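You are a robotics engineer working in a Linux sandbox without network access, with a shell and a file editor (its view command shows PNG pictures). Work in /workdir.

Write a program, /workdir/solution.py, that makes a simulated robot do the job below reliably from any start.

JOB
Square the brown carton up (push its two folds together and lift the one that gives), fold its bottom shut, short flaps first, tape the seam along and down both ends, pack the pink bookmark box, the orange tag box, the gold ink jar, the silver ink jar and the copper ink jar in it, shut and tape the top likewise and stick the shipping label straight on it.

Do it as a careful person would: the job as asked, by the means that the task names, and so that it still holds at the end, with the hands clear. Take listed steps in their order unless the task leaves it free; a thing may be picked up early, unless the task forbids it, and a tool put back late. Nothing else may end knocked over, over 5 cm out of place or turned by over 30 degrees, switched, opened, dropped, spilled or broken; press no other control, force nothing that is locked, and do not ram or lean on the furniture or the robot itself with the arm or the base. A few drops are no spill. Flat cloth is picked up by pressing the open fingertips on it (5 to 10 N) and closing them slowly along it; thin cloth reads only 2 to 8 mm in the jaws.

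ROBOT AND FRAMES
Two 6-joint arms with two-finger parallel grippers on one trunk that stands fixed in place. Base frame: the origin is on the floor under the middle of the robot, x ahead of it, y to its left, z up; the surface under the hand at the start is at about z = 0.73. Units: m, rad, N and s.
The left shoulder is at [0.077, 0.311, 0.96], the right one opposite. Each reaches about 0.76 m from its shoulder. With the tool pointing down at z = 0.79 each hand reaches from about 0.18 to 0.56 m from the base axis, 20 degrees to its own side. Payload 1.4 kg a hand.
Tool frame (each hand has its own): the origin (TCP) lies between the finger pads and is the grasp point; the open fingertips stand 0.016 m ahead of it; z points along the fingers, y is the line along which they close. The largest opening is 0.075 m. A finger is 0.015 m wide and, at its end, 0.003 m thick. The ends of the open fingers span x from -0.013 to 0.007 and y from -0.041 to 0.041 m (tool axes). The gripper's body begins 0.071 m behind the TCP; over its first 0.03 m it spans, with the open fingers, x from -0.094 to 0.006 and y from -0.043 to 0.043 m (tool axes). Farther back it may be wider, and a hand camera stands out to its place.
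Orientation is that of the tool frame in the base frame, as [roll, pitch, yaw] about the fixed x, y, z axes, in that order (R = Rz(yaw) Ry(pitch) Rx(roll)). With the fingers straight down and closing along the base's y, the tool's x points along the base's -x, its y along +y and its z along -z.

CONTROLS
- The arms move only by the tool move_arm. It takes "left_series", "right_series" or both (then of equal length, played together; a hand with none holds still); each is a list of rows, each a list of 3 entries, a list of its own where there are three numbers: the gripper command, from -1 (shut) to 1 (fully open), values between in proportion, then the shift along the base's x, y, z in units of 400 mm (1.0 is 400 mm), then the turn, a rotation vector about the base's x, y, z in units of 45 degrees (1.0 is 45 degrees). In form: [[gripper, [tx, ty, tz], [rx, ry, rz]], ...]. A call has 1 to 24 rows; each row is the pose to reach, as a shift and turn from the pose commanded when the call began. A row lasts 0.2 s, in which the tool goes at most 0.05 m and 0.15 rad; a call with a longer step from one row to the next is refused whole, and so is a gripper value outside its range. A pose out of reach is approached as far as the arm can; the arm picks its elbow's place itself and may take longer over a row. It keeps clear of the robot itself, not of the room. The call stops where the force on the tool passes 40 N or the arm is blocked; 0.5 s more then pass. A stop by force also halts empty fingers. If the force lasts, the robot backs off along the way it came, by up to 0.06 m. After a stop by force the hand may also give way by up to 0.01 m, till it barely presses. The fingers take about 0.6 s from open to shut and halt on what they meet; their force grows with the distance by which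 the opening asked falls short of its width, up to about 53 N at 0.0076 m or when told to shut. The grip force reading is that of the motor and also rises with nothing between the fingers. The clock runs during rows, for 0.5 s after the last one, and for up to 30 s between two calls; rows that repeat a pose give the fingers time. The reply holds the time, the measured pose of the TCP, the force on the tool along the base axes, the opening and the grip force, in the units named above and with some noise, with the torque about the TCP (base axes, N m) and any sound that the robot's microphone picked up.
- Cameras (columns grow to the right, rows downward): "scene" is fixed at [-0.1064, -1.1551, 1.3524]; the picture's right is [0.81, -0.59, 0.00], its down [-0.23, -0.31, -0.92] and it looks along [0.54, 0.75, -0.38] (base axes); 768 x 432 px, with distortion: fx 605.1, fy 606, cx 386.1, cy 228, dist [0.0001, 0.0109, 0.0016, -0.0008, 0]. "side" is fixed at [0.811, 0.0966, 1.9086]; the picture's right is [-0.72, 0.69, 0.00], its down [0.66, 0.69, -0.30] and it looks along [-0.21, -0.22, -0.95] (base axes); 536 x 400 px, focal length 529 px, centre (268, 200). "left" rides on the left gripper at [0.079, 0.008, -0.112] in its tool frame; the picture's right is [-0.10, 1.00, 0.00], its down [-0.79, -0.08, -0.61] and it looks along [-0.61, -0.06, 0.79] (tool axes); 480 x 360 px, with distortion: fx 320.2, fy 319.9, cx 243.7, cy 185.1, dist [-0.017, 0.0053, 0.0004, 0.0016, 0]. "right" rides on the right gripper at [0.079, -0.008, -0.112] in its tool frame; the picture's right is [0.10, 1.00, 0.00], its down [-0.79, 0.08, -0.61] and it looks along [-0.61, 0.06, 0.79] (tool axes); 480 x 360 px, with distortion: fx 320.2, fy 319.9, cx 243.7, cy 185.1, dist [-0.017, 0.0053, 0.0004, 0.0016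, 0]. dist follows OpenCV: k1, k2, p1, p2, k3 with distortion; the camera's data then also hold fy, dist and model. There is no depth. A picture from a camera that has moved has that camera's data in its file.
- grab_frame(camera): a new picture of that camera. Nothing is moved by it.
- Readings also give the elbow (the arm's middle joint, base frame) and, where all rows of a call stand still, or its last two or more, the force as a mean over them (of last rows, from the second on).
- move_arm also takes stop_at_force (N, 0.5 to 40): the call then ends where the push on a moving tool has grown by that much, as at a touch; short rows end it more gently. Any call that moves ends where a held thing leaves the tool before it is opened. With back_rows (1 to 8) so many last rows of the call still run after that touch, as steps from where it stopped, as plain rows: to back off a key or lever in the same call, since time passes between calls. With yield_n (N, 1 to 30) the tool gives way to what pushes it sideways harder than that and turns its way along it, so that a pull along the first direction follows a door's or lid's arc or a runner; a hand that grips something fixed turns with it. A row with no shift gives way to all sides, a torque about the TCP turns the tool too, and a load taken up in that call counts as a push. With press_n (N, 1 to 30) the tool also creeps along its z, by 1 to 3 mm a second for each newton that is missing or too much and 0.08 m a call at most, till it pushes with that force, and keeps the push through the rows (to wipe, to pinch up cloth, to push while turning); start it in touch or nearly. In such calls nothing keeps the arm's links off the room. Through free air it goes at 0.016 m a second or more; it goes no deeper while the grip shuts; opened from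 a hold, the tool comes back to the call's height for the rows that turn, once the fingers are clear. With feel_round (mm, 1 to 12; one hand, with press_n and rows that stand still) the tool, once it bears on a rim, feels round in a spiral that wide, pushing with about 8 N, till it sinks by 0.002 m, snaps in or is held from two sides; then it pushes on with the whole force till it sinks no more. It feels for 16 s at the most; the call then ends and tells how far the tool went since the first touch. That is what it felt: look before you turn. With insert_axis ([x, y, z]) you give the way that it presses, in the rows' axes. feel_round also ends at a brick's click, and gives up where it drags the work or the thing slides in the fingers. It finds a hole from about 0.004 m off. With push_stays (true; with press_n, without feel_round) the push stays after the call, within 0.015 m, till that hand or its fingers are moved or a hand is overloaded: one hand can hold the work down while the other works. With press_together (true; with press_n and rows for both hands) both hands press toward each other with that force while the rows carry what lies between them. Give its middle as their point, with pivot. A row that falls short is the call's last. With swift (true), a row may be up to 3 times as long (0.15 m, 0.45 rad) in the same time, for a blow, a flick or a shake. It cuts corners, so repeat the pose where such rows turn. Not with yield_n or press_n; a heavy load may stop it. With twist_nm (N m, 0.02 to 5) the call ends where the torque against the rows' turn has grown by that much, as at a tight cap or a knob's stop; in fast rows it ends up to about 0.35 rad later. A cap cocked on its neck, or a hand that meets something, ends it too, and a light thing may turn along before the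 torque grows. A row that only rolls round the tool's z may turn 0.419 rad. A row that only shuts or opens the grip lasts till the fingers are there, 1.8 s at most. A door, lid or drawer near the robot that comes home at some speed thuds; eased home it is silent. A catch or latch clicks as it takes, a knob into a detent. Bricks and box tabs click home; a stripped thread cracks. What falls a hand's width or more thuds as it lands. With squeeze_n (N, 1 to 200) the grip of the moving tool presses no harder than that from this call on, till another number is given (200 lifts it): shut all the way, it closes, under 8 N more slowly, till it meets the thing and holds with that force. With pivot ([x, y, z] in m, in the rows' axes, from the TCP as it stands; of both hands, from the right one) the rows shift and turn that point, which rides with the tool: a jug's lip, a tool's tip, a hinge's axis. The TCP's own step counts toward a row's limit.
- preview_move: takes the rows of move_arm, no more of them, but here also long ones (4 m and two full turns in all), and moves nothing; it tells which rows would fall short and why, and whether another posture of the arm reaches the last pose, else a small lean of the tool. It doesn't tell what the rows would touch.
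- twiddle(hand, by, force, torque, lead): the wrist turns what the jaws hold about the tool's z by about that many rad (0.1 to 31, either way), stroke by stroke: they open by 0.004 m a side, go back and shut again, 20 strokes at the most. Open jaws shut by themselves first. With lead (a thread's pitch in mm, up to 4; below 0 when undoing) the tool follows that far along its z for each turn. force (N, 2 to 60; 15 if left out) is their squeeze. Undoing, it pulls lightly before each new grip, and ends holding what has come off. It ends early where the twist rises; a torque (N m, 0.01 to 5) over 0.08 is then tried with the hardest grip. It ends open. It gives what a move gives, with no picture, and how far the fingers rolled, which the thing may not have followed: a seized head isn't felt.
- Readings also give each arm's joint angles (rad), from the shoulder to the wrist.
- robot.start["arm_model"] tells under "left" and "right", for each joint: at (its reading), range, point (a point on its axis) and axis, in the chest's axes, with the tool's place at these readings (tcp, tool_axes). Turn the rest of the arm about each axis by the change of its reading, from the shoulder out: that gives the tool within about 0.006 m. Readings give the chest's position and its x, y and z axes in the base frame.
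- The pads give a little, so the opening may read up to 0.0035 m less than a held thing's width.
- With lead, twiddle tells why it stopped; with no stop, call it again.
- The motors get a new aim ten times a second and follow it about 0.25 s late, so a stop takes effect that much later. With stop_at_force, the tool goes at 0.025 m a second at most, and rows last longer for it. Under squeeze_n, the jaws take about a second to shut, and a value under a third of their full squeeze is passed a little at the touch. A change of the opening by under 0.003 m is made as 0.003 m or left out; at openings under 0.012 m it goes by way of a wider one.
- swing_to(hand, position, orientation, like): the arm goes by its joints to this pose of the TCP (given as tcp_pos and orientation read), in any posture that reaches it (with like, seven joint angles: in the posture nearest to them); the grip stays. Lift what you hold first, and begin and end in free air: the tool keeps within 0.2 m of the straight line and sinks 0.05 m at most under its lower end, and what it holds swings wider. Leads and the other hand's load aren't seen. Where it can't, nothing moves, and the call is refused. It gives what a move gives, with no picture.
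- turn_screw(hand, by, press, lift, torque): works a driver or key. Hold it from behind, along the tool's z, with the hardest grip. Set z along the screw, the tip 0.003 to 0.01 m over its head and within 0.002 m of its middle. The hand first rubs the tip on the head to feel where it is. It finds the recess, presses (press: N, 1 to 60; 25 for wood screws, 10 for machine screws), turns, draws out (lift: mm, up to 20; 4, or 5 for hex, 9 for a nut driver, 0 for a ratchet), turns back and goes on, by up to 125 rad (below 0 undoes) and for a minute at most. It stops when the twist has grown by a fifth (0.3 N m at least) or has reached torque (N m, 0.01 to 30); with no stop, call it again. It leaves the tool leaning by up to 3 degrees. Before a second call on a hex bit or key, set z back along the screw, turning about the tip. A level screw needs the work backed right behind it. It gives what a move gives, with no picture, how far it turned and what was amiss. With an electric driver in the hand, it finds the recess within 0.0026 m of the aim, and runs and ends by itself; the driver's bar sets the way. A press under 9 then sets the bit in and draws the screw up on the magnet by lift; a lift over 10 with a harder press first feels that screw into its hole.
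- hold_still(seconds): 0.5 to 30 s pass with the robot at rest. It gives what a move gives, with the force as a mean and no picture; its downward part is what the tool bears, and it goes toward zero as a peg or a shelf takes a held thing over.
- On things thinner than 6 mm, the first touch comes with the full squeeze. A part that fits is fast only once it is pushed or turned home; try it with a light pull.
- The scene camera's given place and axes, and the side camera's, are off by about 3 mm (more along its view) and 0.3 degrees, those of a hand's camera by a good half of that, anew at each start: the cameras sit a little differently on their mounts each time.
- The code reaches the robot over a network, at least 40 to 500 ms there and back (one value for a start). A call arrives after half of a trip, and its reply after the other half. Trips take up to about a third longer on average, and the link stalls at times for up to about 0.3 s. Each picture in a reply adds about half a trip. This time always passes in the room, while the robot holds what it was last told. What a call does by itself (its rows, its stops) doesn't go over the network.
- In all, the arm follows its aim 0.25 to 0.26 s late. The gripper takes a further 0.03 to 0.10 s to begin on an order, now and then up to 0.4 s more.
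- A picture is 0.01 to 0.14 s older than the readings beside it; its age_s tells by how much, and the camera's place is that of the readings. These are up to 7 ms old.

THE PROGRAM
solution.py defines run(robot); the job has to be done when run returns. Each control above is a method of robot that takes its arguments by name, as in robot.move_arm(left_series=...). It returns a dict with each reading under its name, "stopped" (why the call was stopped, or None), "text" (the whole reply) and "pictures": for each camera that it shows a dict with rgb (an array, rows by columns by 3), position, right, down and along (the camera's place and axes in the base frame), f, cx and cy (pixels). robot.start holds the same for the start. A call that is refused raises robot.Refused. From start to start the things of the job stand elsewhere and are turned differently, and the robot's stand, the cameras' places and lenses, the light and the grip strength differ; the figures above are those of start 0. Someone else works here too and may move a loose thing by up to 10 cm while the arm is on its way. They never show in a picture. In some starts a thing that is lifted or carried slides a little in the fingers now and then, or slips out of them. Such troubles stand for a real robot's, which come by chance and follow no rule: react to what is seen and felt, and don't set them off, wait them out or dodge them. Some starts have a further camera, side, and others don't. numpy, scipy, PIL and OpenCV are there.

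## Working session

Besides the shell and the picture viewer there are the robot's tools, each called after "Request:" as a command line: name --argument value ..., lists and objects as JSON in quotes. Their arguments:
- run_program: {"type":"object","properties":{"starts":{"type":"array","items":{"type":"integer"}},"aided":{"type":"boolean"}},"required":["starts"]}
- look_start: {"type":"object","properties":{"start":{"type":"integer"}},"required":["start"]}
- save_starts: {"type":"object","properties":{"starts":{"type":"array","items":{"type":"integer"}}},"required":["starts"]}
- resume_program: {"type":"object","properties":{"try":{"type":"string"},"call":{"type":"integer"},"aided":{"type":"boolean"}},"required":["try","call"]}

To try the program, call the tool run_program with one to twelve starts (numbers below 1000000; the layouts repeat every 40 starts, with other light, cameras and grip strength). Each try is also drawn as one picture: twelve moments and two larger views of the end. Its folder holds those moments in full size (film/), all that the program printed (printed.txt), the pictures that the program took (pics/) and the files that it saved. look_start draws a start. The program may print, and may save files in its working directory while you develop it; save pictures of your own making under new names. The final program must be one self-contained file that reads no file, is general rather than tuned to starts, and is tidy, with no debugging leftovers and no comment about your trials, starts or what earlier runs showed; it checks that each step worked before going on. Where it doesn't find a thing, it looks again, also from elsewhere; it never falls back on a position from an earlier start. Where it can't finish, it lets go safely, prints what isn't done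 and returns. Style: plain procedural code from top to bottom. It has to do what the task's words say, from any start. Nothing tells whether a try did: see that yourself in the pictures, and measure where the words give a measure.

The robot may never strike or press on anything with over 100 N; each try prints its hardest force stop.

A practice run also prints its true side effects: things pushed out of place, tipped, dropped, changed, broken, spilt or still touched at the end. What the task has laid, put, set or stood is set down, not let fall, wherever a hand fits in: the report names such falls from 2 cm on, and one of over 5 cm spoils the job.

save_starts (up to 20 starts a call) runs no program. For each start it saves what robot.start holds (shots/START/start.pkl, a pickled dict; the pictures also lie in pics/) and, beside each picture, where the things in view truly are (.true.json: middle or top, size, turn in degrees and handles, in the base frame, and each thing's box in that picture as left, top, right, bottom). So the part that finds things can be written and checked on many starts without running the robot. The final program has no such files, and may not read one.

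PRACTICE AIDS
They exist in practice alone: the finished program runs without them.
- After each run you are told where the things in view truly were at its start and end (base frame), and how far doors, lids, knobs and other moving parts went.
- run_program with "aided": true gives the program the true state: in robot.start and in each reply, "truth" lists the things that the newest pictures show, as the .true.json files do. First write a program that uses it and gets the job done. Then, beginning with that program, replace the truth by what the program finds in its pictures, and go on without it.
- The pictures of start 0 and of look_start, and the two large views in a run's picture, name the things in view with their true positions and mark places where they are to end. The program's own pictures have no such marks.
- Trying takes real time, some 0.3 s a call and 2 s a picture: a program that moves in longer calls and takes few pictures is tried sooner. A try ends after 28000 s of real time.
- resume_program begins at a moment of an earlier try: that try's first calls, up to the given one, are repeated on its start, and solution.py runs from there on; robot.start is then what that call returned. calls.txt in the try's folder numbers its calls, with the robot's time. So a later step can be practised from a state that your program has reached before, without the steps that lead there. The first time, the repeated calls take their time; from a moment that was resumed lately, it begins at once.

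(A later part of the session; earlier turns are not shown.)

```bash
cd /workdir && cat src/dbg.py exp/common.py exp/full.py src/carton.py src/see.py
```

```text
import pickle
REC = open('rec.pkl', 'wb')
LOG = open('log.txt', 'w')
np.set_printoptions(precision=4, suppress=True, linewidth=200, legacy='1.25')


def log(*a):
    print(*a, file=LOG, flush=True)


def slim(r):
    return {k: v for k, v in r.items() if k != 'pictures'}


def dump(*a):
    pickle.dump(a, REC)
    REC.flush()


def mine():
    return {k: v for k, v in S.items() if k not in ('robot', 'last', 'axes', 'n', 'cache', 'seen', 'fresh')}


def trace(r, plan):
    S['n'] = S.get('n', 0) + 1
    S['fresh'] = {}
    dump('move', S['n'], slim(r), mine(), list(plan))
    for h in plan:
        g, G = goal(h)
        log('  #%d %s' % (S['n'], h[0]), (tip(h) * 1000).round(0), 'e', ((tip(h) - g - G @ S['point'][h]) * 1000).round(0), 'F', np.round(r[h + '_wrist_force']), 'w%.1f/%.0f' % (1000 * r[h + '_gripper_width'], r[h + '_finger_force']), (r['stopped'] or '')[:70])
    for line in r['text'].split('\n'):
        if not line.startswith(('t:', 'stop', 'left_', 'right_', 'chest', 'left joints', 'right joints')) and line:
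            log('     !', line)


def truth():
    t = S['last'].get('truth') or []
    t = t['things'] if isinstance(t, dict) else t
    return {x['name']: x for x in t}


def wait(t):
    S['n'] = S.get('n', 0) + 1
    S['last'] = S['robot'].hold_still(seconds=t)


def mark(name):
    wait(0.5)
    dump('move', S['n'], slim(S['last']), mine(), [])
    log('MARK', name, S['n'])


def resume(robot, run, n):
    begin(robot)
    f = open('/workdir/runs/%s/rec.pkl' % run, 'rb')
    while True:
        try:
            r = pickle.load(f)
        except EOFError:
            break
        if r[0] == 'move' and r[1] <= n:
            S.update(r[3])
    S['n'] = n
    log('resumed', run, n, robot.start.get('t'))



def grab(name):
    S['n'] = S.get('n', 0) + 1
    r = S['robot'].grab_frame(camera=name)
    S['last'] = {**S['last'], **slim(r)}
    S.setdefault('seen', {}).update(truth()); S.setdefault('fresh', {}).update(truth())
    dump('snap', S['n'], name, r['pictures'][name], slim(S['last']), r.get('truth'), {h: np.copy(S['fault'][h]) for h in HANDS}, mine())
    return r['pictures'][name]


SIDES = ('front', 'left', 'back', 'right')
NAMES = {'pink': 'pink bookmark box', 'orange': 'orange tag box', 'gold': 'gold ink jar', 'silver': 'silver ink jar', 'copper': 'copper ink jar'}

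def yawed(deg):
    return rot(EZ, deg)

def truth_carton(t):
    """the carton in its own labelling, from the truth"""
    c = S.get('own') or carton([0, 0, 0], np.eye(3), 2, np.zeros(8))
    c = carton([0, 0, 0], np.eye(3), c['opened'], c['flaps'].copy())
    for n, s, o in (('back', -1, 180), ('left', 1, 0), ('right', 1, 0)):
        if 'brown carton %s wall' % n in t: c['opened'] = o + s * t['brown carton %s wall' % n]['now']
    names = ['brown carton %s wall' % s for s in SIDES] + ['brown carton %s %s flap' % (s, e) for e in ('bottom', 'top') for s in SIDES]
    names[0] = 'brown carton'
    for k in range(8):
        if names[4 + k] in t: c['flaps'][k] = t[names[4 + k]]['now']
    P, Q = [], []
    for i, (n, b) in enumerate(zip(names, plates(c))):
        if n in t:
            P.append(b[0]); Q.append(t[n]['centre'])
            if i > 3: P.append(hinge(c, i - 4)[0]); Q.append(t[n]['pivot'])
    if len(P) < 4: return None
    P, Q = np.array(P), np.array(Q)
    R = Rotation.align_vectors(Q - Q.mean(0), P - P.mean(0))[0].as_matrix()
    c.update(axes=R, middle=Q.mean(0) - R @ P.mean(0))
    S['own'] = c
    return c

def true_x(name, t=None):
    t = S.get('seen', {}) if t is None else t
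    if name == 'flat':
        c = truth_carton(t)
        return None if c is None else vec(*c['middle'][:2], bearing(c['axes'][:, 0]))
    full = {'gun': 'red tape gun', 'label': 'shipping label', **NAMES}.get(name)
    if full in t:
        x = t[full]; p = vec(*x['centre'])
        if name == 'gun': p = p + yawed(x['yaw']) @ vec(.039, .005, 0)
        return vec(p[0], p[1], x['yaw'] + (90 if name == 'label' else 0))

def error(name, x):
    t = true_x(name)
    return '' if t is None else 'ERR %.0f %.0f %.0f' % (*(1000 * (x - t)[:2]), 0 if name in JARS else wrap(x[2] - t[2], 360 if name in ('gun', 'flat') else 180))

def judge(c, found, i, views):
    t = truth_carton(S.get('fresh', {}))
    text = ''
    if t is not None:
        flip = np.diag(c['axes'].T @ t['axes']).round()
        text = 'ERR %s rot %s open %.0f flaps %s' % ((1000 * (c['middle'] - t['middle'])).round(0), np.degrees(rotvec(c['axes'] @ t['axes'].T)).round(0), c['opened'] - t['opened'], t['flaps'].round(0))
    log('  see #%d' % S.get('n', 0), i, [v['name'][:2] for v in views], 'found %.2f' % found, (1000 * c['middle']).round(0), 'yaw %.0f open %.0f' % (bearing(c['axes'][:, 0]), c['opened']), c['flaps'].round(0), text)
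    return c


TRIES = 3


def run(robot):
    begin(robot)
    work(STEPS)


# ---------------------------------------------------------------- the carton's model

LONG, WIDE, TALL, CARD, FLAP = 0.22, 0.15, 0.101, 0.0035, 0.0763


def carton(middle, axes, opened, flaps):
    """Axes: along the long walls, across them, bottom to top. Flaps: four at the bottom, four at the top, in degrees inward."""
    return {'middle': np.asarray(middle, float), 'axes': axes, 'opened': float(opened), 'flaps': np.asarray(flaps, float)}


def folds(c):
    """The middles of the four folds; wall k runs from fold k to the next, and walls 0 and 2 are the long ones."""
    u, v, _ = c['axes'].T
    half = WIDE / 2 * (np.sin(np.radians(c['opened'])) * v - np.cos(np.radians(c['opened'])) * u)
    return c['middle'] + np.array([-LONG / 2 * u - half, LONG / 2 * u - half, LONG / 2 * u + half, -LONG / 2 * u + half])


def hinge(c, k):
    """Middle of the hinge of flap k, with the directions along it, out of the wall and out of the carton's end."""
    a, b = folds(c)[[k % 4, (k + 1) % 4]]
    along, end = unit(b - a), c['axes'][:, 2] * (1 if k > 3 else -1)
    out = cross(along, c['axes'][:, 2])
    return (a + b) / 2 + out * CARD / 2 + end * (0.047 if k % 2 else 0.051), along, out, end


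def flap_frame(c, k, angle=None):
    """The hinge of flap k, the direction from it to the flap's edge and the flap's outer normal."""
    at, _, out, end = hinge(c, k)
    a = np.radians(c['flaps'][k] if angle is None else angle)
    return at, np.cos(a) * end - np.sin(a) * out, np.cos(a) * out + np.sin(a) * end


def plates(c):
    """The four walls and the eight flaps as boxes."""
    walls, flaps = [], []
    for k in range(8):
        at, along, out, end = hinge(c, k)
        _, reach, normal = flap_frame(c, k)
        half = (WIDE if k % 2 else LONG) / 2
        flaps.append(box(at + reach * FLAP / 2, np.stack([along, reach, normal], 1), [half - 0.003, FLAP / 2, CARD / 2]))
        if k < 4:
            walls.append(box(at - end * ((at - c['middle']) @ end), np.stack([along, end, out], 1), [half, TALL / 2, CARD / 2]))
    return walls + flaps


def moved(c, turn=np.eye(3), about=None, by=0):
    about = c['middle'] if about is None else about
    return dict(c, middle=about + turn @ (c['middle'] - about) + by, axes=turn @ c['axes'])


def corners(boxes):
    signs = np.array([[x, y, z] for x in (-1, 1) for y in (-1, 1) for z in (-1, 1)])
    return np.vstack([middle + (signs * half) @ axes.T for middle, axes, half in boxes])


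def on_table(c):
    return moved(c, by=(TABLE - corners(plates(c))[:, 2].min()) * EZ)


def bench():
    """The carton's working place, on the table and clear of the tray, and the turn of its long walls that suits both arms there."""
    place = vec(max(np.clip(S['edge'] + 0.16, 0.43, 0.445), S['edge'] + 0.065), min(-0.2, corners(S['things']['tray'])[:, 1].min() - 0.155), 0)
    return place, bearing(place - shoulder('right')) - 59


def note_carton(c):
    S['carton'], S['things']['carton'] = c, plates(c)


# ---------------------------------------------------------------- pictures

# A colour's direction from the table's hue (red over green, green over blue), its tolerance, and the strengths between which it sets in.
HUES = {'tan': (52, 38, 0.25, 0.65), 'card': (60, 50, 0.1, 0.45), 'pink': (-38, 18, 0.05, 0.18), 'orange': (50, 16, 0.17, 0.35),
        'gold': (73, 8, 0.15, 0.4), 'copper': (42, 11, 0.17, 0.4), 'green': (165, 28, 0.08, 0.2), 'red': (-5, 22, 0.1, 0.3), 'tape': (60, 14, 0.2, 0.4)}
CUBE = np.array([[x, y, z] for x in (-1, 1) for y in (-1, 1) for z in (-1, 1)], float)
DRUM = np.array([heading(a) + z * EZ for a in range(0, 360, 15) for z in (-1, 1)])


def ramp(v, low, high):
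    return np.clip((v - low) / (high - low), 0, 1)


def nudged(at, by):
    return at[0] + by[:3], from_rotvec(by[3:6]) @ at[1]


def picture(name, shot=None):
    """A camera's view: where it stood, its lens, brightness and hues without the lens's distortion, and what the arms hide."""
    shot = shot or grab(name)
    K = np.array([[shot['f'], 0, shot['cx'] - 0.5], [0, shot.get('fy', shot['f']), shot['cy'] - 0.5], [0, 0, 1]])
    rgba = cv2.undistort(np.dstack([shot['rgb'], np.ones(shot['rgb'].shape[:2])]).astype(np.float32), K, np.array(shot.get('dist', np.zeros(5)), float))
    sharp, soft = [cv2.GaussianBlur(rgba[..., :3], (0, 0), blur) + 10 for blur in (0.6, 1.0)]
    view = dict(name=name, K=K, look=np.dstack([sharp.mean(2), 3 * (soft[..., 0] - soft[..., 1]), 2 * (soft[..., 1] - soft[..., 2])]),
                hues=np.log(soft[..., :2] / soft[..., 1:]), glare=ramp(soft[..., 0], 240, 258), free=(rgba[..., 3] > 0.99).astype(np.uint8), arms=np.zeros((0, 4)), likeness={})
    view['pose'] = vec(*shot['position']), Rotation.from_matrix(np.array([shot[k] for k in ('right', 'down', 'along')]).T).as_matrix()
    if name in HANDS:
        p, R = read_pose(name)
        view.update(q=read_joints(name), mount=(R.T @ (view['pose'][0] - p), R.T @ view['pose'][1]))
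        view['pose'] = within(pose(name), view['mount'])
        fingers = hand_shape(name, width(name))[:64, :3]
        for side in (0, 1):
            ends = np.vstack([fingers[side::2], fingers[side::2] * vec(1, 0, 1) + (side - 0.5) * width(name) * EY])
            cv2.fillConvexPoly(view['free'], cv2.convexHull(pixels(dict(view, pose=view['mount']), ends)[0].astype(np.int32)), 0)
        view['free'][int(K[1, 2] + 0.32 * K[1, 1]):] = 0
    else:
        view['pose'] = nudged(view['pose'], S['nudge'].get(name, np.zeros(6)))
    view['free'] = cv2.erode(view['free'], np.ones((11, 11), np.uint8), borderValue=0)
    for hand in HANDS:
        middles, radii, _ = arm_balls(hand, read_joints(hand), hand_shape(hand, width(hand)))
        upper = middles[-1] + np.linspace(0.25, 1, 4)[:, None] * (shoulder(hand) - middles[-1])
        balls = np.vstack([np.c_[middles, np.maximum(radii, 0.012) + 0.004], np.c_[upper, np.full(4, 0.05)]])
        view['arms'] = np.vstack([view['arms'], balls[-14 - len(S['held'][hand]):-14] if hand == name else balls])
    return view


def pixels(view, points):
    """Where points lie in a picture, and their depth."""
    h = (points - view['pose'][0]) @ (view['pose'][1] @ view['K'].T)
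    return h[..., :2] / np.maximum(h[..., 2:], 0.001), h[..., 2]


def sample(image, uv):
    return cv2.remap(image, uv.reshape(-1, uv.shape[-2], 2).astype(np.float32), None, cv2.INTER_LINEAR).reshape(uv.shape[:-1] + image.shape[2:])


def likeness(view, colour):
    """How much each pixel has a colour, from 0 to 1; of warm and white only differences count."""
    if colour not in view['likeness']:
        *cast, tan = np.median(S['cast'].get(view['name'], [(-0.04, 0.07, 0.22)]), 0)
        (a, b), light = np.moveaxis(view['hues'] - cast, 2, 0), view['look'][..., 0]
        if colour == 'warm':
            like = np.minimum(a + b, 0.5) / 0.12
        elif colour == 'white':
            like = np.log(light) / 0.4 - np.maximum(np.hypot(a, b) - 0.15, 0) / 0.1
        elif colour == 'grey':
            like = ramp(0.5 * a + b, 0.08, -0.08) * ramp(np.abs(a - 0.4 * b), 0.16, 0.09)
        elif colour == 'silver':
            like = ramp(0.5 * a + b, 0.2, 0.08) * ramp(np.abs(a - 0.4 * b), 0.22, 0.12) * ramp(np.log(light) - cv2.blur(np.log(light), (121, 121)), 0, 0.4)
        else:
            direction, tolerance, weak, strong = HUES[colour]
            strength = (a + b) / tan if colour in ('tan', 'card') else np.hypot(a, b)
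            like = ramp(strength, weak, strong) * ramp(np.abs(wrap(np.degrees(np.arctan2(b, a)) - direction)), 1.8 * tolerance, tolerance) * ramp(light, 18, 30)
        view['likeness'][colour] = like.astype(np.float32)
    return view['likeness'][colour]


def crossings(origin, points, boxes):
    """For rays from an origin through points, the share of the way at which each enters each box, or infinity."""
    middle, axes, half = [np.array(part) for part in zip(*boxes)]
    start, way = np.einsum('bi,bij->bj', origin - middle, axes), np.einsum('ni,bij->nbj', points - origin, axes) + 1e-12
    near, far = ((-np.sign(way) * half - start) / way).max(-1), ((np.sign(way) * half - start) / way).min(-1)
    return np.where((near < far) & (near > 0), near, np.inf)


def in_sight(view, points, boxes):
    origin, (uv, depth) = view['pose'][0], pixels(view, points)
    rays, balls = points - origin, view['arms'][:, :3] - origin
    length = np.linalg.norm(rays, axis=1)
    along = np.clip(rays @ balls.T / length[:, None], 0, length[:, None])
    hidden = ((balls ** 2).sum(1) - 2 * along * (rays @ balls.T) / length[:, None] + along ** 2 < view['arms'][:, 3] ** 2).any(1)
    if len(boxes):
        hidden |= crossings(origin, points, boxes).min(1) < 1
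    return (depth > 0.03) & (sample(view['free'], uv[None])[0] > 0) & ~hidden


def balance(view, parts):
    """Notes the hue that the table has round the flat carton in this camera, and how much warmer the carton is."""
    line = contour(view, parts, [], 0.005)
    if len(line['points']) > 30:
        table, card = [np.median(sample(view['hues'], pixels(view, line['points'][None] + side * line['out'])[0])[0], 0) for side in (0.025, -0.015)]
        S['cast'].setdefault(view['name'], []).append(np.r_[table, np.clip((card - table).sum(), 0.12, 0.3)])


# ---------------------------------------------------------------- fitting shapes to pictures

def vertices(parts):
    """A part is a box, its colour, and CUBE or DRUM for its form."""
    return [middle + (form * half) @ axes.T for (middle, axes, half), _, form in parts]


def contour(view, parts, others, spacing):
    """Points on the outlines of parts, each between two vertices, with the direction out of the outline.
    Where others is a list of boxes, only the points that the view shows."""
    origin, rows, first, every = view['pose'][0], [np.zeros((0, 4))], 0, vertices(parts)
    for i, ends in enumerate(every):
        uv, depth = pixels(view, ends)
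        if depth.min() > 0.02:
            a = cv2.convexHull(uv.astype(np.float32), returnPoints=False)[:, 0]
            b = np.roll(a, -1)
            lengths = np.linalg.norm(ends[b] - ends[a], axis=1)
            gone = np.arange(spacing / 2, lengths.sum(), spacing)
            j = np.searchsorted(lengths.cumsum(), gone)
            rows.append(np.c_[first + a[j], first + b[j], 1 - (lengths.cumsum()[j] - gone) / lengths[j], np.full(len(j), i)])
        first += len(ends)
    rows, every = np.vstack(rows), np.vstack(every)
    (a, b, part), share = rows[:, [0, 1, 3]].T.astype(int), rows[:, 2:3]
    points = every[a] + (every[b] - every[a]) * share
    out = np.cross(every[b] - every[a], points - origin)
    out /= np.linalg.norm(out, axis=1, keepdims=True) + 1e-12
    line = dict(a=a, b=b, share=share, points=points, out=out, colour=np.array([p[1] for p in parts])[part])
    if not len(points):
        return dict(line, backed=np.zeros(0, bool))
    hits = crossings(origin, points + 0.003 * out, [p[0] for p in parts])
    hits[np.arange(len(part)), part] = np.inf
    hits[(np.array([p[1] for p in parts]) != line['colour'][:, None]) & (hits > 0.98)] = np.inf
    behind = (hits.min(1) - 1) * np.linalg.norm(points - origin, axis=1)
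    keep = (behind > 0.012) & (others is None or in_sight(view, points, others))
    return {key: value[keep] for key, value in dict(line, backed=np.isfinite(behind)).items()}


def colours(view, line, uv):
    """How much pixels have the colour of the outline's point that they belong to; the points run along the first axis."""
    found = np.zeros(uv.shape[:-1], np.float32)
    for colour in set(line['colour']):
        found[line['colour'] == colour] = sample(likeness(view, colour), uv[line['colour'] == colour])
    return found


def edges(view, line, reach):
    """The likeliest edge within a reach of each point of an outline: how far out it lies, how sure it is, and a pixel's size there."""
    pixel = pixels(view, line['points'])[1] / view['K'][0, 0]
    count = int(max(reach / np.median(pixel), 1.5) * 2)
    offsets = np.arange(-count - 6, count + 7) / 2
    uv = pixels(view, line['points'][:, None] + (pixel[:, None] * offsets)[..., None] * line['out'][:, None])[0]
    look, own, free = sample(view['look'], uv), np.clip(colours(view, line, uv), 0, 1), sample(view['free'], uv)
    drop, lit = look[:, 4:-8] - look[:, 8:-4], np.isin(line['colour'], ('card', 'white', 'silver'))[:, None]
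    change = np.where(lit, np.maximum(drop @ vec(1, 0.4, 0.6), 0), np.linalg.norm(drop, axis=-1))
    maybe = np.maximum(own, sample(view['glare'], uv))
    inner, outer = np.maximum(maybe[:, :-12], maybe[:, 2:-10]), np.minimum(own[:, 12:], own[:, 10:-2])
    inner = np.maximum(inner, 0.8 * ramp(look[:, :-12, 0] / (look[:, 12:, 0] + 1), 1.1, 1.3) * np.isin(line['colour'], ('card', 'tan'))[:, None])
    sure = change / (change + 0.1 * np.maximum(look[:, :-12, 0], look[:, 12:, 0]) + 3) * (0.15 + 0.85 * inner) * (1 - np.where(line['backed'][:, None], 0.4, 0.75 * outer * ~lit)) * free[:, 6:-6]
    sure[:, 1:-1] *= (change[:, 1:-1] >= change[:, 2:]) & (change[:, 1:-1] >= change[:, :-2])
    j = 1 + (sure * np.exp(-0.5 * (offsets[6:-6] * 2 / count) ** 2))[:, 1:-1].argmax(1)
    i = np.arange(len(j))
    before, peak, after = change[i, j - 1], change[i, j], change[i, j + 1]
    fine = np.clip((after - before) / (4 * peak - 2 * before - 2 * after + 1e-9), -0.5, 0.5)
    return (offsets[j + 6] + fine / 2) * pixel, sure[i, j], pixel


def cover(view, parts, move, margin):
    """How well an outline parts its colour from the rest, for each of many ways in which move shifts its points."""
    line = contour(view, parts, None, 1.5 * margin)
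    line = {key: value[~line['backed']] for key, value in line.items()}
    if not len(line['points']):
        return 0
    inner, outer = [pixels(view, move(line['points'] + side * margin * line['out']).swapaxes(0, 1))[0] for side in (-1, 1)]
    return ((np.clip(colours(view, line, inner) - colours(view, line, outer), -0.5, 1) - 0.2) * sample(view['free'], inner) * sample(view['free'], outer)).sum(0)


def search(make, views, others, middle, extent, step, yaws, count=1):
    """Of the free places within an extent of a middle and these turns, those few at which make(x, y, yaw) covers its colours best."""
    shifts = np.array([[x, y, 0] for x in np.arange(-extent[0], extent[0], step) for y in np.arange(-extent[1], extent[1], step)])
    scores, peaks = np.zeros((len(yaws), len(shifts))), []
    for view in views:
        for i, yaw in enumerate(yaws):
            scores[i] += cover(view, make(vec(*middle[:2], yaw)), lambda points: points + shifts[:, None], step)
    if len(others):
        scores[:, gaps(make(vec(*middle[:2], 0))[0][0][0] + shifts, others) < 0.01] = -np.inf
    for _ in range(count):
        i, j = np.unravel_index(scores.argmax(), scores.shape)
        peaks.append(vec(*(middle[:2] + shifts[j, :2]), yaws[i]))
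        scores[np.ix_(np.abs(wrap(np.asarray(yaws) - yaws[i])) < 25, np.linalg.norm(shifts - shifts[j], axis=1) < 3 * step)] = -np.inf
    return peaks


def refine(make, x, spread, views, others, slops, reaches, spacing=0.007, blur=0.001):
    """Fits the numbers x of the shape make(x) to the edges in views, each of which may be off by its slop in place and turn.
    Edges may seem to lie out by blur pixels. Gives x, the share of the outline that was found,
    and for all numbers (x, then six a view, then its blur) their changes and what is known of them."""
    n, prior = len(x), np.concatenate([spread] + [np.repeat(slop, 3) for slop in slops] + [np.full(len(views), blur)])
    change = np.zeros(len(prior))
    for reach in reaches:
        parts = make(x + change[:n])
        slopes = np.stack([np.vstack(vertices(make(x + change[:n] + 0.01 * d))) - np.vstack(vertices(parts)) for d in np.diag(spread)] or [np.vstack(vertices(parts))], -1)[..., :n] / 0.01
        rows, found = [np.zeros((0, len(prior) + 3))], []
        for i, view in enumerate(views):
            view = dict(view, pose=nudged(view['pose'], change[n + 6 * i:n + 6 * i + 6]))
            line = contour(view, parts, others, spacing)
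            if len(line['points']) > 3:
                miss, sure, pixel = edges(view, line, reach)
                J = np.zeros((len(miss), len(prior)))
                J[:, :n] = np.einsum('ni,nij->nj', line['out'], slopes[line['a']] + (slopes[line['b']] - slopes[line['a']]) * line['share'][..., None])
                J[:, n + 6 * i:n + 6 * i + 6] = -np.c_[line['out'], np.cross(line['points'] - view['pose'][0], line['out'])] * np.repeat(slops[i], 3)
                J[:, i - len(views)], miss = blur * pixel, miss - change[i - len(views)] * pixel
                rows.append(np.c_[J, miss, sure ** 2, np.hypot(pixel, 0.0007)])
                found += list(((sure > 0.25) & (np.abs(miss) < 2 * pixel + 0.001))[~line['backed']])
        rows, step = np.vstack(rows), np.zeros(len(prior))
        J, (miss, sure, size) = rows[:, :-3], rows[:, -3:].T
        for tolerance in (1, 0.5, 0.3, 0.25):
            weight = sure / size ** 2 / (1 + ((miss - J @ step) / np.maximum(tolerance * reach, size)) ** 2) ** 2
            information = J.T * weight @ J + np.eye(len(prior))
            step = np.linalg.solve(information, J.T @ (weight * miss) - change / prior)
        change += step * prior
    return x + change[:n], np.sum(found) / (len(found) + 8), change, information / np.outer(prior, prior)
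```

```bash
cd /workdir && cat src/things.py src/survey.py
```

```text
# ---------------------------------------------------------------- how the things look

TITLES = {'flat': 'flat carton', 'tray': 'tray', 'gun': 'tape gun', 'label': 'shipping label', 'pink': 'pink bookmark box', 'orange': 'orange tag box',
          'gold': 'gold ink jar', 'silver': 'silver ink jar', 'copper': 'copper ink jar'}
# For each thing the step and the turns with which it is sought, and the share of its outline that must be found.
SEARCH = {'flat': (0.012, np.arange(0, 180, 8), 0.55), 'tray': (0.012, np.arange(0, 180, 8), 0.3), 'gun': (0.01, np.arange(0, 360, 8), 0.4),
          'label': (0.01, np.arange(-60, 61, 10), 0.45), 'pink': (0.008, np.arange(0, 180, 8), 0.45), 'orange': (0.008, np.arange(0, 180, 10), 0.45),
          'gold': (0.005, [0], 0.52), 'silver': (0.005, [0], 0.52), 'copper': (0.005, [0], 0.52)}


def part(at, middle, half, colour, form=CUBE):
    return box(at[0] + at[1] @ middle, at[1], half), colour, form


def placed(x, z):
    return vec(x[0], x[1], z), rot(EZ, x[2])


def flat_carton(x):
    u = heading(x[2])
    return carton(vec(x[0], x[1], TABLE + 0.0061), np.stack([u, EZ, cross(u, EZ)], 1), 2, np.zeros(8))


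def carton_parts(c):
    return [(plate, 'tan', CUBE) for plate in plates(c)]


def flat_parts(x, colour='card'):
    """The upper face of the flat carton."""
    every, thin = plates(flat_carton(x)), 0.0015
    return [(box(every[k][0] + thin * EZ - trim * every[k][1][:, 1], every[k][1], every[k][2] - vec(0, trim, thin)), colour, CUBE)
            for k, trim in ((1, 0), (2, 0), (5, 0.0004), (6, 0.0009), (9, 0.0004), (10, 0.0009))]


def thing_parts(name, x, rise=0.0):
    """The parts by which a loose thing is known, at a place and turn x."""
    at = placed(x, TABLE + rise)
    if name == 'flat':
        return flat_parts(x)
    if name == 'gun':
        return [part(at, vec(-0.0023, 0.006, 0.03), (0.0536, 0.0536, 0.024), 'tape', DRUM), part(at, vec(-0.0023, 0.006, 0.054), (0.0355, 0.0355, 0.001), 'red', DRUM),
                part(at, vec(-0.1257, -0.0225, 0.0295), (0.0635, 0.01, 0.015), 'red')]
    if name == 'label':
        return [part(at, vec(0, 0, 0.0745), (0.051, 0.0387, 0.0002), 'white'), part(at, vec(0.036, 0, 0.037), (0.0535, 0.0586, 0.0366), 'grey')]
    if name == 'tray':
        return [part(at, vec(0, 0, 0.005), (0.125, 0.1, 0.005), 'green')]
    if name == 'silver':
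        return [part(at, vec(0, 0, 0.0425), (0.0187, 0.0187, 0.0005), name, DRUM)]
    if name in JARS:
        return [part(at, vec(0, 0, 0.0355), (0.0187, 0.0187, 0.007), name, DRUM), part(at, vec(0, 0, 0.0428), (0.0187, 0.0187, 0.0002), 'white', DRUM)]
    return [part(at, vec(0, 0, 0.003 + SIZES[name][2] / 2), SIZES[name] / 2, name)]


def known(*but):
    """The boxes of the things that may hide others."""
    return [b for name, boxes in S['things'].items() if name not in but + ('tray', 'beyond') for b in boxes]


def slops(views):
    return [(0.0015, 0.005) if view['name'] in HANDS else (0.002, 0.003) for view in views]


def doubt(information, yaw, lever):
    """How far a fitted thing may be off, from what is known of its place and, at this index, its turn."""
    spread = np.sqrt(np.diag(np.linalg.inv(information)))
    return max(spread[0], spread[1], lever * np.radians(spread[yaw]))


def fit_thing(name, x, views, rise=0.0):
    """Fits a thing near x in the two views that show that place best. Gives its place and turn, and how sure that is: from 1 on it can be grasped by it."""
    points = corners([p[0] for p in thing_parts(name, x, rise)])

    def worth(view):
        sight = points.mean(0) - view['pose'][0]
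        return in_sight(view, (points + points.mean(0)) / 2, []).mean() * view['K'][0, 0] * sight[2] ** 2 / np.linalg.norm(sight) ** 3

    views = sorted(views, key=worth)[::-1][:2]
    views = [view for view in views if worth(view) >= 0.5 * worth(views[0])]
    step, _, need = SEARCH[name]
    x, found, _, information = refine(lambda x: thing_parts(name, x, rise), x, vec(0.02, 0.02, 0.01 if name in JARS else 10), views, known(name), slops(views),
                                      (1.2 * step, 0.006, 0.004, 0.003), 0.004 if name in JARS else 0.007)
    off = doubt(information, 2, 0.18 if name == 'gun' else 0.1)
    log('  fit', name, x, 'found %.2f doubt %.1f' % (found, 1000 * off), [(v['name'], int(worth(v))) for v in views], error(name, x))
    good = off < 0.004 and views[0]['name'] in HANDS and worth(views[0]) > 250 and views[0]['pose'][1][2, 2] < -0.15
    return x, found / need if good else min(found / need, 0.99) * min(1, 0.004 / off)


def locate(name, views, middle, extent):
    step, yaws, _ = SEARCH[name]
    peaks = search(lambda x: thing_parts(name, x)[:None if name == 'gun' else 1], views, [] if name == 'tray' else known(name), middle, extent, step, yaws, 3)
    fits = [fit_thing(name, x, views) for x in peaks]
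    return max(zip(fits, (1.25, 1.05, 1)), key=lambda f: f[0][1] * f[1])[0]


def note(name, x, rise=0.0):
    """Keeps a thing's place and turn, and the room that it takes."""
    S['at'][name] = x
    if name == 'gun':
        p, G = lying_gun(x)
        S['things'][name] = [box(p, G, [0.05, 0.05, 0.027]), box(p + G @ vec(0.085, -0.04, 0), G, [0.032, 0.024, 0.027]),
                             box(p + G @ vec(-0.125, -0.025, 0), G, [0.065, 0.011, 0.015])]
    elif name == 'label':
        S['things'][name] = [part(placed(x, TABLE), middle, half, None)[0] for middle, half in
                             ((vec(0.033, 0, 0.0375), (0.059, 0.06, 0.0375)), (vec(-0.04, 0, 0.0745), (0.015, 0.042, 0.004)))]
    elif name == 'tray':
        S['things'][name] = [thing_parts(name, x)[0][0]]
    else:
        foot = TABLE + rise + (0.004 if gaps(vec(x[0], x[1], TABLE), S['things']['tray']) <= 0 else 0)
        S['things'][name] = [box(*placed(x, foot + SIZES[name][2] / 2), SIZES[name] / 2)]


def look_down(target, lean=0.0, hand=None):
    """A view from above a place, by the camera of the nearer hand."""
    hand = hand or ('left' if target[1] > -0.08 else 'right')
    if np.linalg.norm((tip(OTHER[hand]) - target)[:2]) < 0.25:
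        park(OTHER[hand])
    S['grip'][hand] = -1
    aim_camera(hand, vec(target[0], target[1], TABLE + 0.02), lean * EY - EZ, 0.34)
    return picture(hand)


def seek(name, views):
    """Finds a loose thing on the table. Till the views show it well, more are taken: from above its likeliest place, and all over the table."""
    S['things'].pop(name, None)
    spots = sorted([vec(x, y, 0) for x in (0.38, 0.58) for y in (-0.55, -0.2, 0.15)], key=lambda p: np.linalg.norm((p - S['at'].get(name, 0 * p))[:2]))
    for k in range(9):
        x, sureness = locate(name, views, vec(0.5, -0.18), (0.32, 0.62))
        if sureness >= 1:
            return note(name, x)
        views.append(look_down(spots[k // 2] if k % 2 else corners([p[0] for p in thing_parts(name, x)]).mean(0), 0.25 * (0, 1, -1)[k // 2 % 3]))
    raise Trouble('the %s is not to be found' % TITLES[name])


def recheck(name, hand):
    """Looks at a thing again from the hand that hovers over it. Gives the rigid motion by which it is off, or None if that is more than a little."""
    old, views, at, opening = S['at'][name], [picture(hand)], goal(hand), S['grip'][hand]
    x, sureness = fit_thing(name, old, views)
    if sureness < 1.2:
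        x, sureness = max((x, sureness), locate(name, views, old, (0.12, 0.12)), key=lambda f: f[1])
    if sureness >= 1:
        note(name, x)
    else:
        seek(name, views + [picture(camera) for camera in S['fixed']])
        park(OTHER[hand])
    x = S['at'][name]
    turn = rot(EZ, 0 if name in JARS else wrap(x[2] - old[2], 180 if name in SIZES else 360))
    if np.linalg.norm((x - old)[:2]) > 0.015 or turn[0, 0] < 0.99:
        return None
    if sureness < 1:
        S['grip'][hand] = opening
        travel(hand, at)
        settle(hand)
    return vec(x[0], x[1], 0) - turn @ vec(old[0], old[1], 0), turn


def level(c):
    """The carton resting on the table, with the axis that is most nearly upright quite so."""
    up = c['axes'][:, np.abs(c['axes'][2]).argmax()]
    return on_table(moved(c, from_rotvec(cross(up, EZ) * np.sign(up[2]))))


def altered(c, x):
    """The carton shifted, turned, sheared and with its flaps bent by the numbers x."""
    return dict(moved(c, from_rotvec(np.radians(x[3:6])), by=x[:3]), opened=c['opened'] + x[6], flaps=c['flaps'] + x[7:])


def flap_angle(c, k, views):
    """The angle at which the views show the edges of flap k best."""
    angles, others = np.arange(-20, 125, 4), known('carton')
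    scores = -((angles - c['flaps'][k]) / 30) ** 2
    for i, angle in enumerate(angles):
        for view in views:
            line = contour(view, carton_parts(bent(c, [k], angle)), others, 0.007)
            if len(line['points']) > 3:
                miss, sure, pixel = edges(view, line, 0.003)
                scores[i] += (np.minimum(sure, 0.5) * np.exp(-0.5 * (miss / (pixel + 0.001)) ** 2) - 0.2).sum()
    return angles[scores.argmax()]


def fit_carton(c, views, wide=False):
    """The carton as the views show it near where it is thought to be, and the share of its outline that they show there."""
    c = level(c)
    if wide:
        x = search(lambda x: carton_parts(moved(c, rot(EZ, x[2]))), views, [], c['middle'], (0.13, 0.13), 0.012, np.arange(-42, 43, 7))[0]
        c = moved(c, rot(EZ, x[2]), by=vec(*(x[:2] - c['middle'][:2]), 0))
    spread = np.r_[0.015, 0.015, 0.001, 0.3, 0.3, 5, 0.3 if c['flaps'].max() > 80 else 4, np.where(c['flaps'] > 80, 0.01, 3)]
    slop = [(0.0015, 0.005) if view['name'] in HANDS else (0.0008, 0.0008) for view in views]
    x, found, _, information = refine(lambda x: carton_parts(altered(c, x)), np.zeros(15), spread, views, known('carton'), slop, (0.018, 0.012, 0.007, 0.004, 0.003), blur=1)
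    return level(altered(c, x)), found * min(1, 0.005 / doubt(information, 5, 0.09))


def carton_in_sight(hand):
    """The share of the carton's corners that a free hand's camera has before it."""
    place, axes = within(pose(hand), camera_mount(hand))
    x, y, z = ((corners(plates(S['carton'])) - place) @ axes).T
    return 0 if S['push'][hand].any() or len(S['held'][hand]) else np.mean((z > 0.06) & (np.abs(x) < 0.7 * z) & (y > -0.52 * z) & (y < 0.3 * z))


def see_carton(loose=(), free=None):
    """Looks where the carton is, and at what angles its loose flaps stand. Gives how far it is from where it was thought to be.
    Where the views leave a doubt it looks again with every camera, and then from elsewhere with a free hand."""
    before, hand = S['carton'], max(HANDS, key=carton_in_sight)
    names = ['scene'] + [hand] * int(carton_in_sight(hand) > 0.25)
    views = [picture(name) for name in names]
    if before['opened'] < 5 and see_flat(views):
        S['maybe'] = []
        return np.linalg.norm(folds(S['carton']) - folds(before), axis=1).max()
    for effort in range(4 if free else 2):
        c, found = fit_carton(before, views)
        if found < 0.72:
            c, found = max([(c, found + 0.03)] + [fit_carton(guess, views, True) for guess in [before] + S['maybe']], key=lambda fit: fit[1])
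        for k in loose:
            c = bent(c, [k], flap_angle(c, k, views))
        if len(loose):
            c, found = fit_carton(c, views)
        c = judge(c, found, effort, views)
        if found > 0.6 - 0.04 * effort:
            note_carton(c)
            S['maybe'] = []
            return np.linalg.norm(folds(c) - folds(before), axis=1).max()
        if effort == 0:
            views += [picture(name) for name in S['fixed'] if name not in names]
        elif free:
            aim_camera(free, c['middle'], unit(c['middle'] - shoulder(free)) * (effort - 1) - EZ, 0.42)
            views.append(picture(free))
    raise Trouble('the carton is not as it should be')


def view_carton(loose=()):
    """Looks at the carton with the scene camera and, from its other side, with that of the left hand."""
    S['grip']['left'] = -1
    aim_camera('left', S['carton']['middle'], heading(-75) - 0.75 * EZ, 0.44)
    see_carton(loose, 'right')
    park('left')


# ---------------------------------------------------------------- calibration

FAULT_SPREAD = vec(0.02, 0.035, 0.035, 0.07, 0.07, 0.1, 0.018, 0.014, 0.004, 0.012, 0.012)


def vantage_points(hand, parts, count):
    """Joint angles, as different as can be, from which a hand's camera sees the flat carton."""
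    at, axes = camera_mount(hand)
    sight, outline = unit(axes @ vec(0, -0.17, 1)), np.vstack(vertices(parts))
    R = np.concatenate([tool_axes()] * 3)
    p = outline.mean(0) - np.repeat([0.3, 0.36, 0.43], len(tool_axes()))[:, None] * (R @ sight) - R @ at
    local = ((outline - p[:, None]) @ R - at) @ axes
    shown = ((np.abs(local[..., 0]) < 0.72 * local[..., 2]) & (np.abs(local[..., 1] + 0.12 * local[..., 2]) < 0.42 * local[..., 2])).mean(1)
    good = (pose_costs(hand, p, R, obstacles(), S['want'][OTHER[hand]], 0) < 1.0) & (p[:, 2] > TABLE + 0.15) & ((R @ sight)[:, 2] < -0.55) & (shown > 0.75)
    q = joints(hand, p[good], R[good])
    if len(q) < count:
        raise Trouble('the %s camera cannot be brought over the carton' % hand)
    chosen = [q[((R @ sight)[good, 2] - shown[good]).argmin()]]
    while len(chosen) < count:
        chosen.append(q[np.min([np.linalg.norm((q - c) * vec(2, 1.5, 1.5, 1.2, 1.2, 0.6), axis=1) for c in chosen], 0).argmax()])
    for i in range(1, count):
        chosen[i:] = sorted(chosen[i:], key=lambda c: np.abs(c - chosen[i - 1]).max())
    return chosen


def sight_carton(view, x, wide):
    """Corrects a view's pose by the flat carton; the pose may be off by wide degrees. Gives the share of the outline found, the pose and what is known of it."""
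    p, R = view['pose']
    grid = np.linspace(-wide, wide, 15)
    spins = np.array([from_rotvec(R @ np.radians([a, b, c])) for a in grid for b in grid for c in grid[1::2]])
    scores = cover(view, flat_parts(x, 'warm'), lambda points: p + (points - p) @ spins, 0.012)
    view = dict(view, pose=(p, spins[np.argmax(scores)] @ R))
    balance(view, flat_parts(x))
    if view['name'] not in S['cast']:
        return 0, view['pose'], None
    parts, slop = flat_parts(x), (0.02, 0.06) if view['name'] in HANDS else (0.008, 0.005)
    _, found, change, information = refine(lambda _: parts, vec(), vec(), [view], [], [slop], (0.02, 0.012, 0.007, 0.004, 0.003, 0.002), 0.005)
    return found, nudged(view['pose'], change), information[:6, :6]


def fit_fault(hand, views):
    """The arm's faults that explain best where its camera was found to be."""
    def misses(fault):
        poses = [within(true_pose(hand, view['q'], fault), view['mount']) for view in views]
        return np.concatenate([view['weight'] @ np.r_[p - view['pose'][0], rotvec(R @ view['pose'][1].T)] for view, (p, R) in zip(views, poses)] + [fault / FAULT_SPREAD])

    S['fault'][hand] = least_squares(misses, S['fault'][hand], x_scale=FAULT_SPREAD, loss='soft_l1', f_scale=2).x


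def calibrate(hand, x):
    """Looks at the flat carton from several postures and learns how the arm's readings differ from where its hand is.
    Gives the carton's place and turn, with its two ends told apart."""
    views, S['grip'][hand], S['fault'][hand] = [], -1, np.zeros(11)
    for q in vantage_points(hand, flat_parts(x), 8):
        travel(hand, true_pose(hand, q), roughly=True)
        view = picture(hand)
        ways = [x] if views else [x, x + vec(0, 0, 180)]
        (found, view['pose'], information), way = max(((sight_carton(view, way, 11 if len(views) < 3 else 5), way) for way in ways), key=lambda r: r[0][0])
        log('sight', hand, round(found, 2), way)
        if found > 0.6:
            x = way
            view['weight'] = np.linalg.inv(np.linalg.cholesky(4 * np.linalg.inv(information) + np.diag(np.repeat([0.001, 0.003], 3) ** 2)))
            views.append(view)
            fit_fault(hand, views)
    log('   fault', np.round(S['fault'][hand] * np.r_[[57.3] * 6, [1000] * 3, 57.3, 57.3], 1))
    if len(views) < 5:
        raise Trouble('the %s camera does not see the flat carton well' % hand)
    return x


def find_flat(views):
    """The flat carton's place and turn, and the share of its outline that the views show."""
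    step, yaws, _ = SEARCH['flat']
    x = search(lambda x: flat_parts(x, 'warm'), views, [], vec(0.48, -0.2), (0.25, 0.35), step, yaws)[0]
    for view in views:
        balance(view, flat_parts(x))
    return max((refine(flat_parts, x + vec(0, 0, a), vec(0.02, 0.02, 5), views, [], slops(views), (0.015, 0.008, 0.004, 0.003))[:2] for a in (0, 180)), key=lambda fit: fit[1])


def see_flat(views):
    """Whether the carton lies flat about where it was; if so, its place is noted."""
    c = S['carton']
    x = vec(*c['middle'][:2], bearing(c['axes'][:, 0]))
    for start in [x] + search(lambda x: flat_parts(x, 'warm'), views, [], x, (0.15, 0.15), 0.012, x[2] + np.arange(-48, 49, 8)):
        x, found = refine(flat_parts, start, vec(0.02, 0.02, 5), views, known('carton'), slops(views), (0.015, 0.008, 0.004, 0.003))[:2]
        log('  flat', x, round(found, 2), error('flat', x))
        if found > 0.72:
            note_carton(flat_carton(x))
            return True
    return False


def table_edge(views):
    """Where the table's front edge runs: the line across the base's x, before the tray, at which the views' brightness steps most."""
    xs, ys = corners(S['things']['tray'])[:, 0].min() + np.arange(-0.09, -0.012, 0.002), np.arange(-0.65, 0.35, 0.02)
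    points, scores = np.stack(np.broadcast_arrays(xs[:, None], ys, TABLE), -1), 0
    for view in views:
        before, behind = [sample(view['look'], pixels(view, points + side * EX)[0]) for side in (-0.004, 0.004)]
        shown = in_sight(view, points.reshape(-1, 3), known()).reshape(points.shape[:2])
        step = cv2.blur((behind - before) / (behind + before + 1)[..., :1] * shown[..., None], (7, 1))
        scores += np.minimum(np.linalg.norm(step, axis=-1), 0.2).sum(1)
    log('edge', xs[scores.argmax()], xs[-1], (scores / scores.max() * 9).astype(int)[::3])
    return xs[scores.argmax()]


def fence():
    """Keeps the arms off the back of the table and off what lies left of the tray, where other people's things stand."""
    side = corners(S['things']['tray'])[:, 1].max()
    S['things']['beyond'] = [box([S['edge'] + 0.72, 0, TABLE], np.eye(3), [0.25, 1, 0.3]), box([0.7, side + 0.34, TABLE], np.eye(3), [0.5, 0.3, 0.11])]


def survey():
    """Calibrates the arms and cameras on the flat carton and finds the things of the job."""
    S['things'], S['nudge'], S['cast'] = {'beyond': [box([0.7, 0, TABLE], np.eye(3), [0.5, 1, 0.11])]}, {}, {}
    for hand in HANDS:
        park(hand)
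    fixed = [picture(name) for name in S['fixed']]
    x, found = find_flat(fixed)
    if found < SEARCH['flat'][2]:
        x, found = find_flat([look_down(vec(0.45, -0.2, 0))])
    log('flat', x, found, error('flat', x))
    if found < SEARCH['flat'][2]:
        raise Trouble('the flat carton is not to be found')
    S['things']['beyond'].append(box([x[0] + 0.55, 0, 0.9], np.eye(3), [0.25, 1, 0.2]))
    views = []
    for hand, spots in (('right', [(0.05, -0.33)]), ('left', [(-0.04, 0.34), (0.14, 0.3)])):
        x = calibrate(hand, x)
        views += [look_down(vec(x[0] + ahead, x[1] + aside, 0), hand=hand) for ahead, aside in spots]
    for view in fixed:
        _, (p, R), _ = sight_carton(view, x, 1)
        S['nudge'][view['name']] = np.r_[p - view['pose'][0], rotvec(R @ view['pose'][1].T)]
    views += [picture(name) for name in S['fixed']]
    note_carton(flat_carton(x))
    if not see_flat(views[3:]) or np.linalg.norm((S['carton']['middle'] - x)[:2]) > 0.008:
        raise Trouble('the flat carton was moved')
    for name in ('gun', 'label', 'tray') + tuple(SIZES)[:3] + ('copper', 'silver'):
        seek(name, views)
    S['edge'], S['home'] = table_edge(views), S['at']['gun']
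    fence()
```

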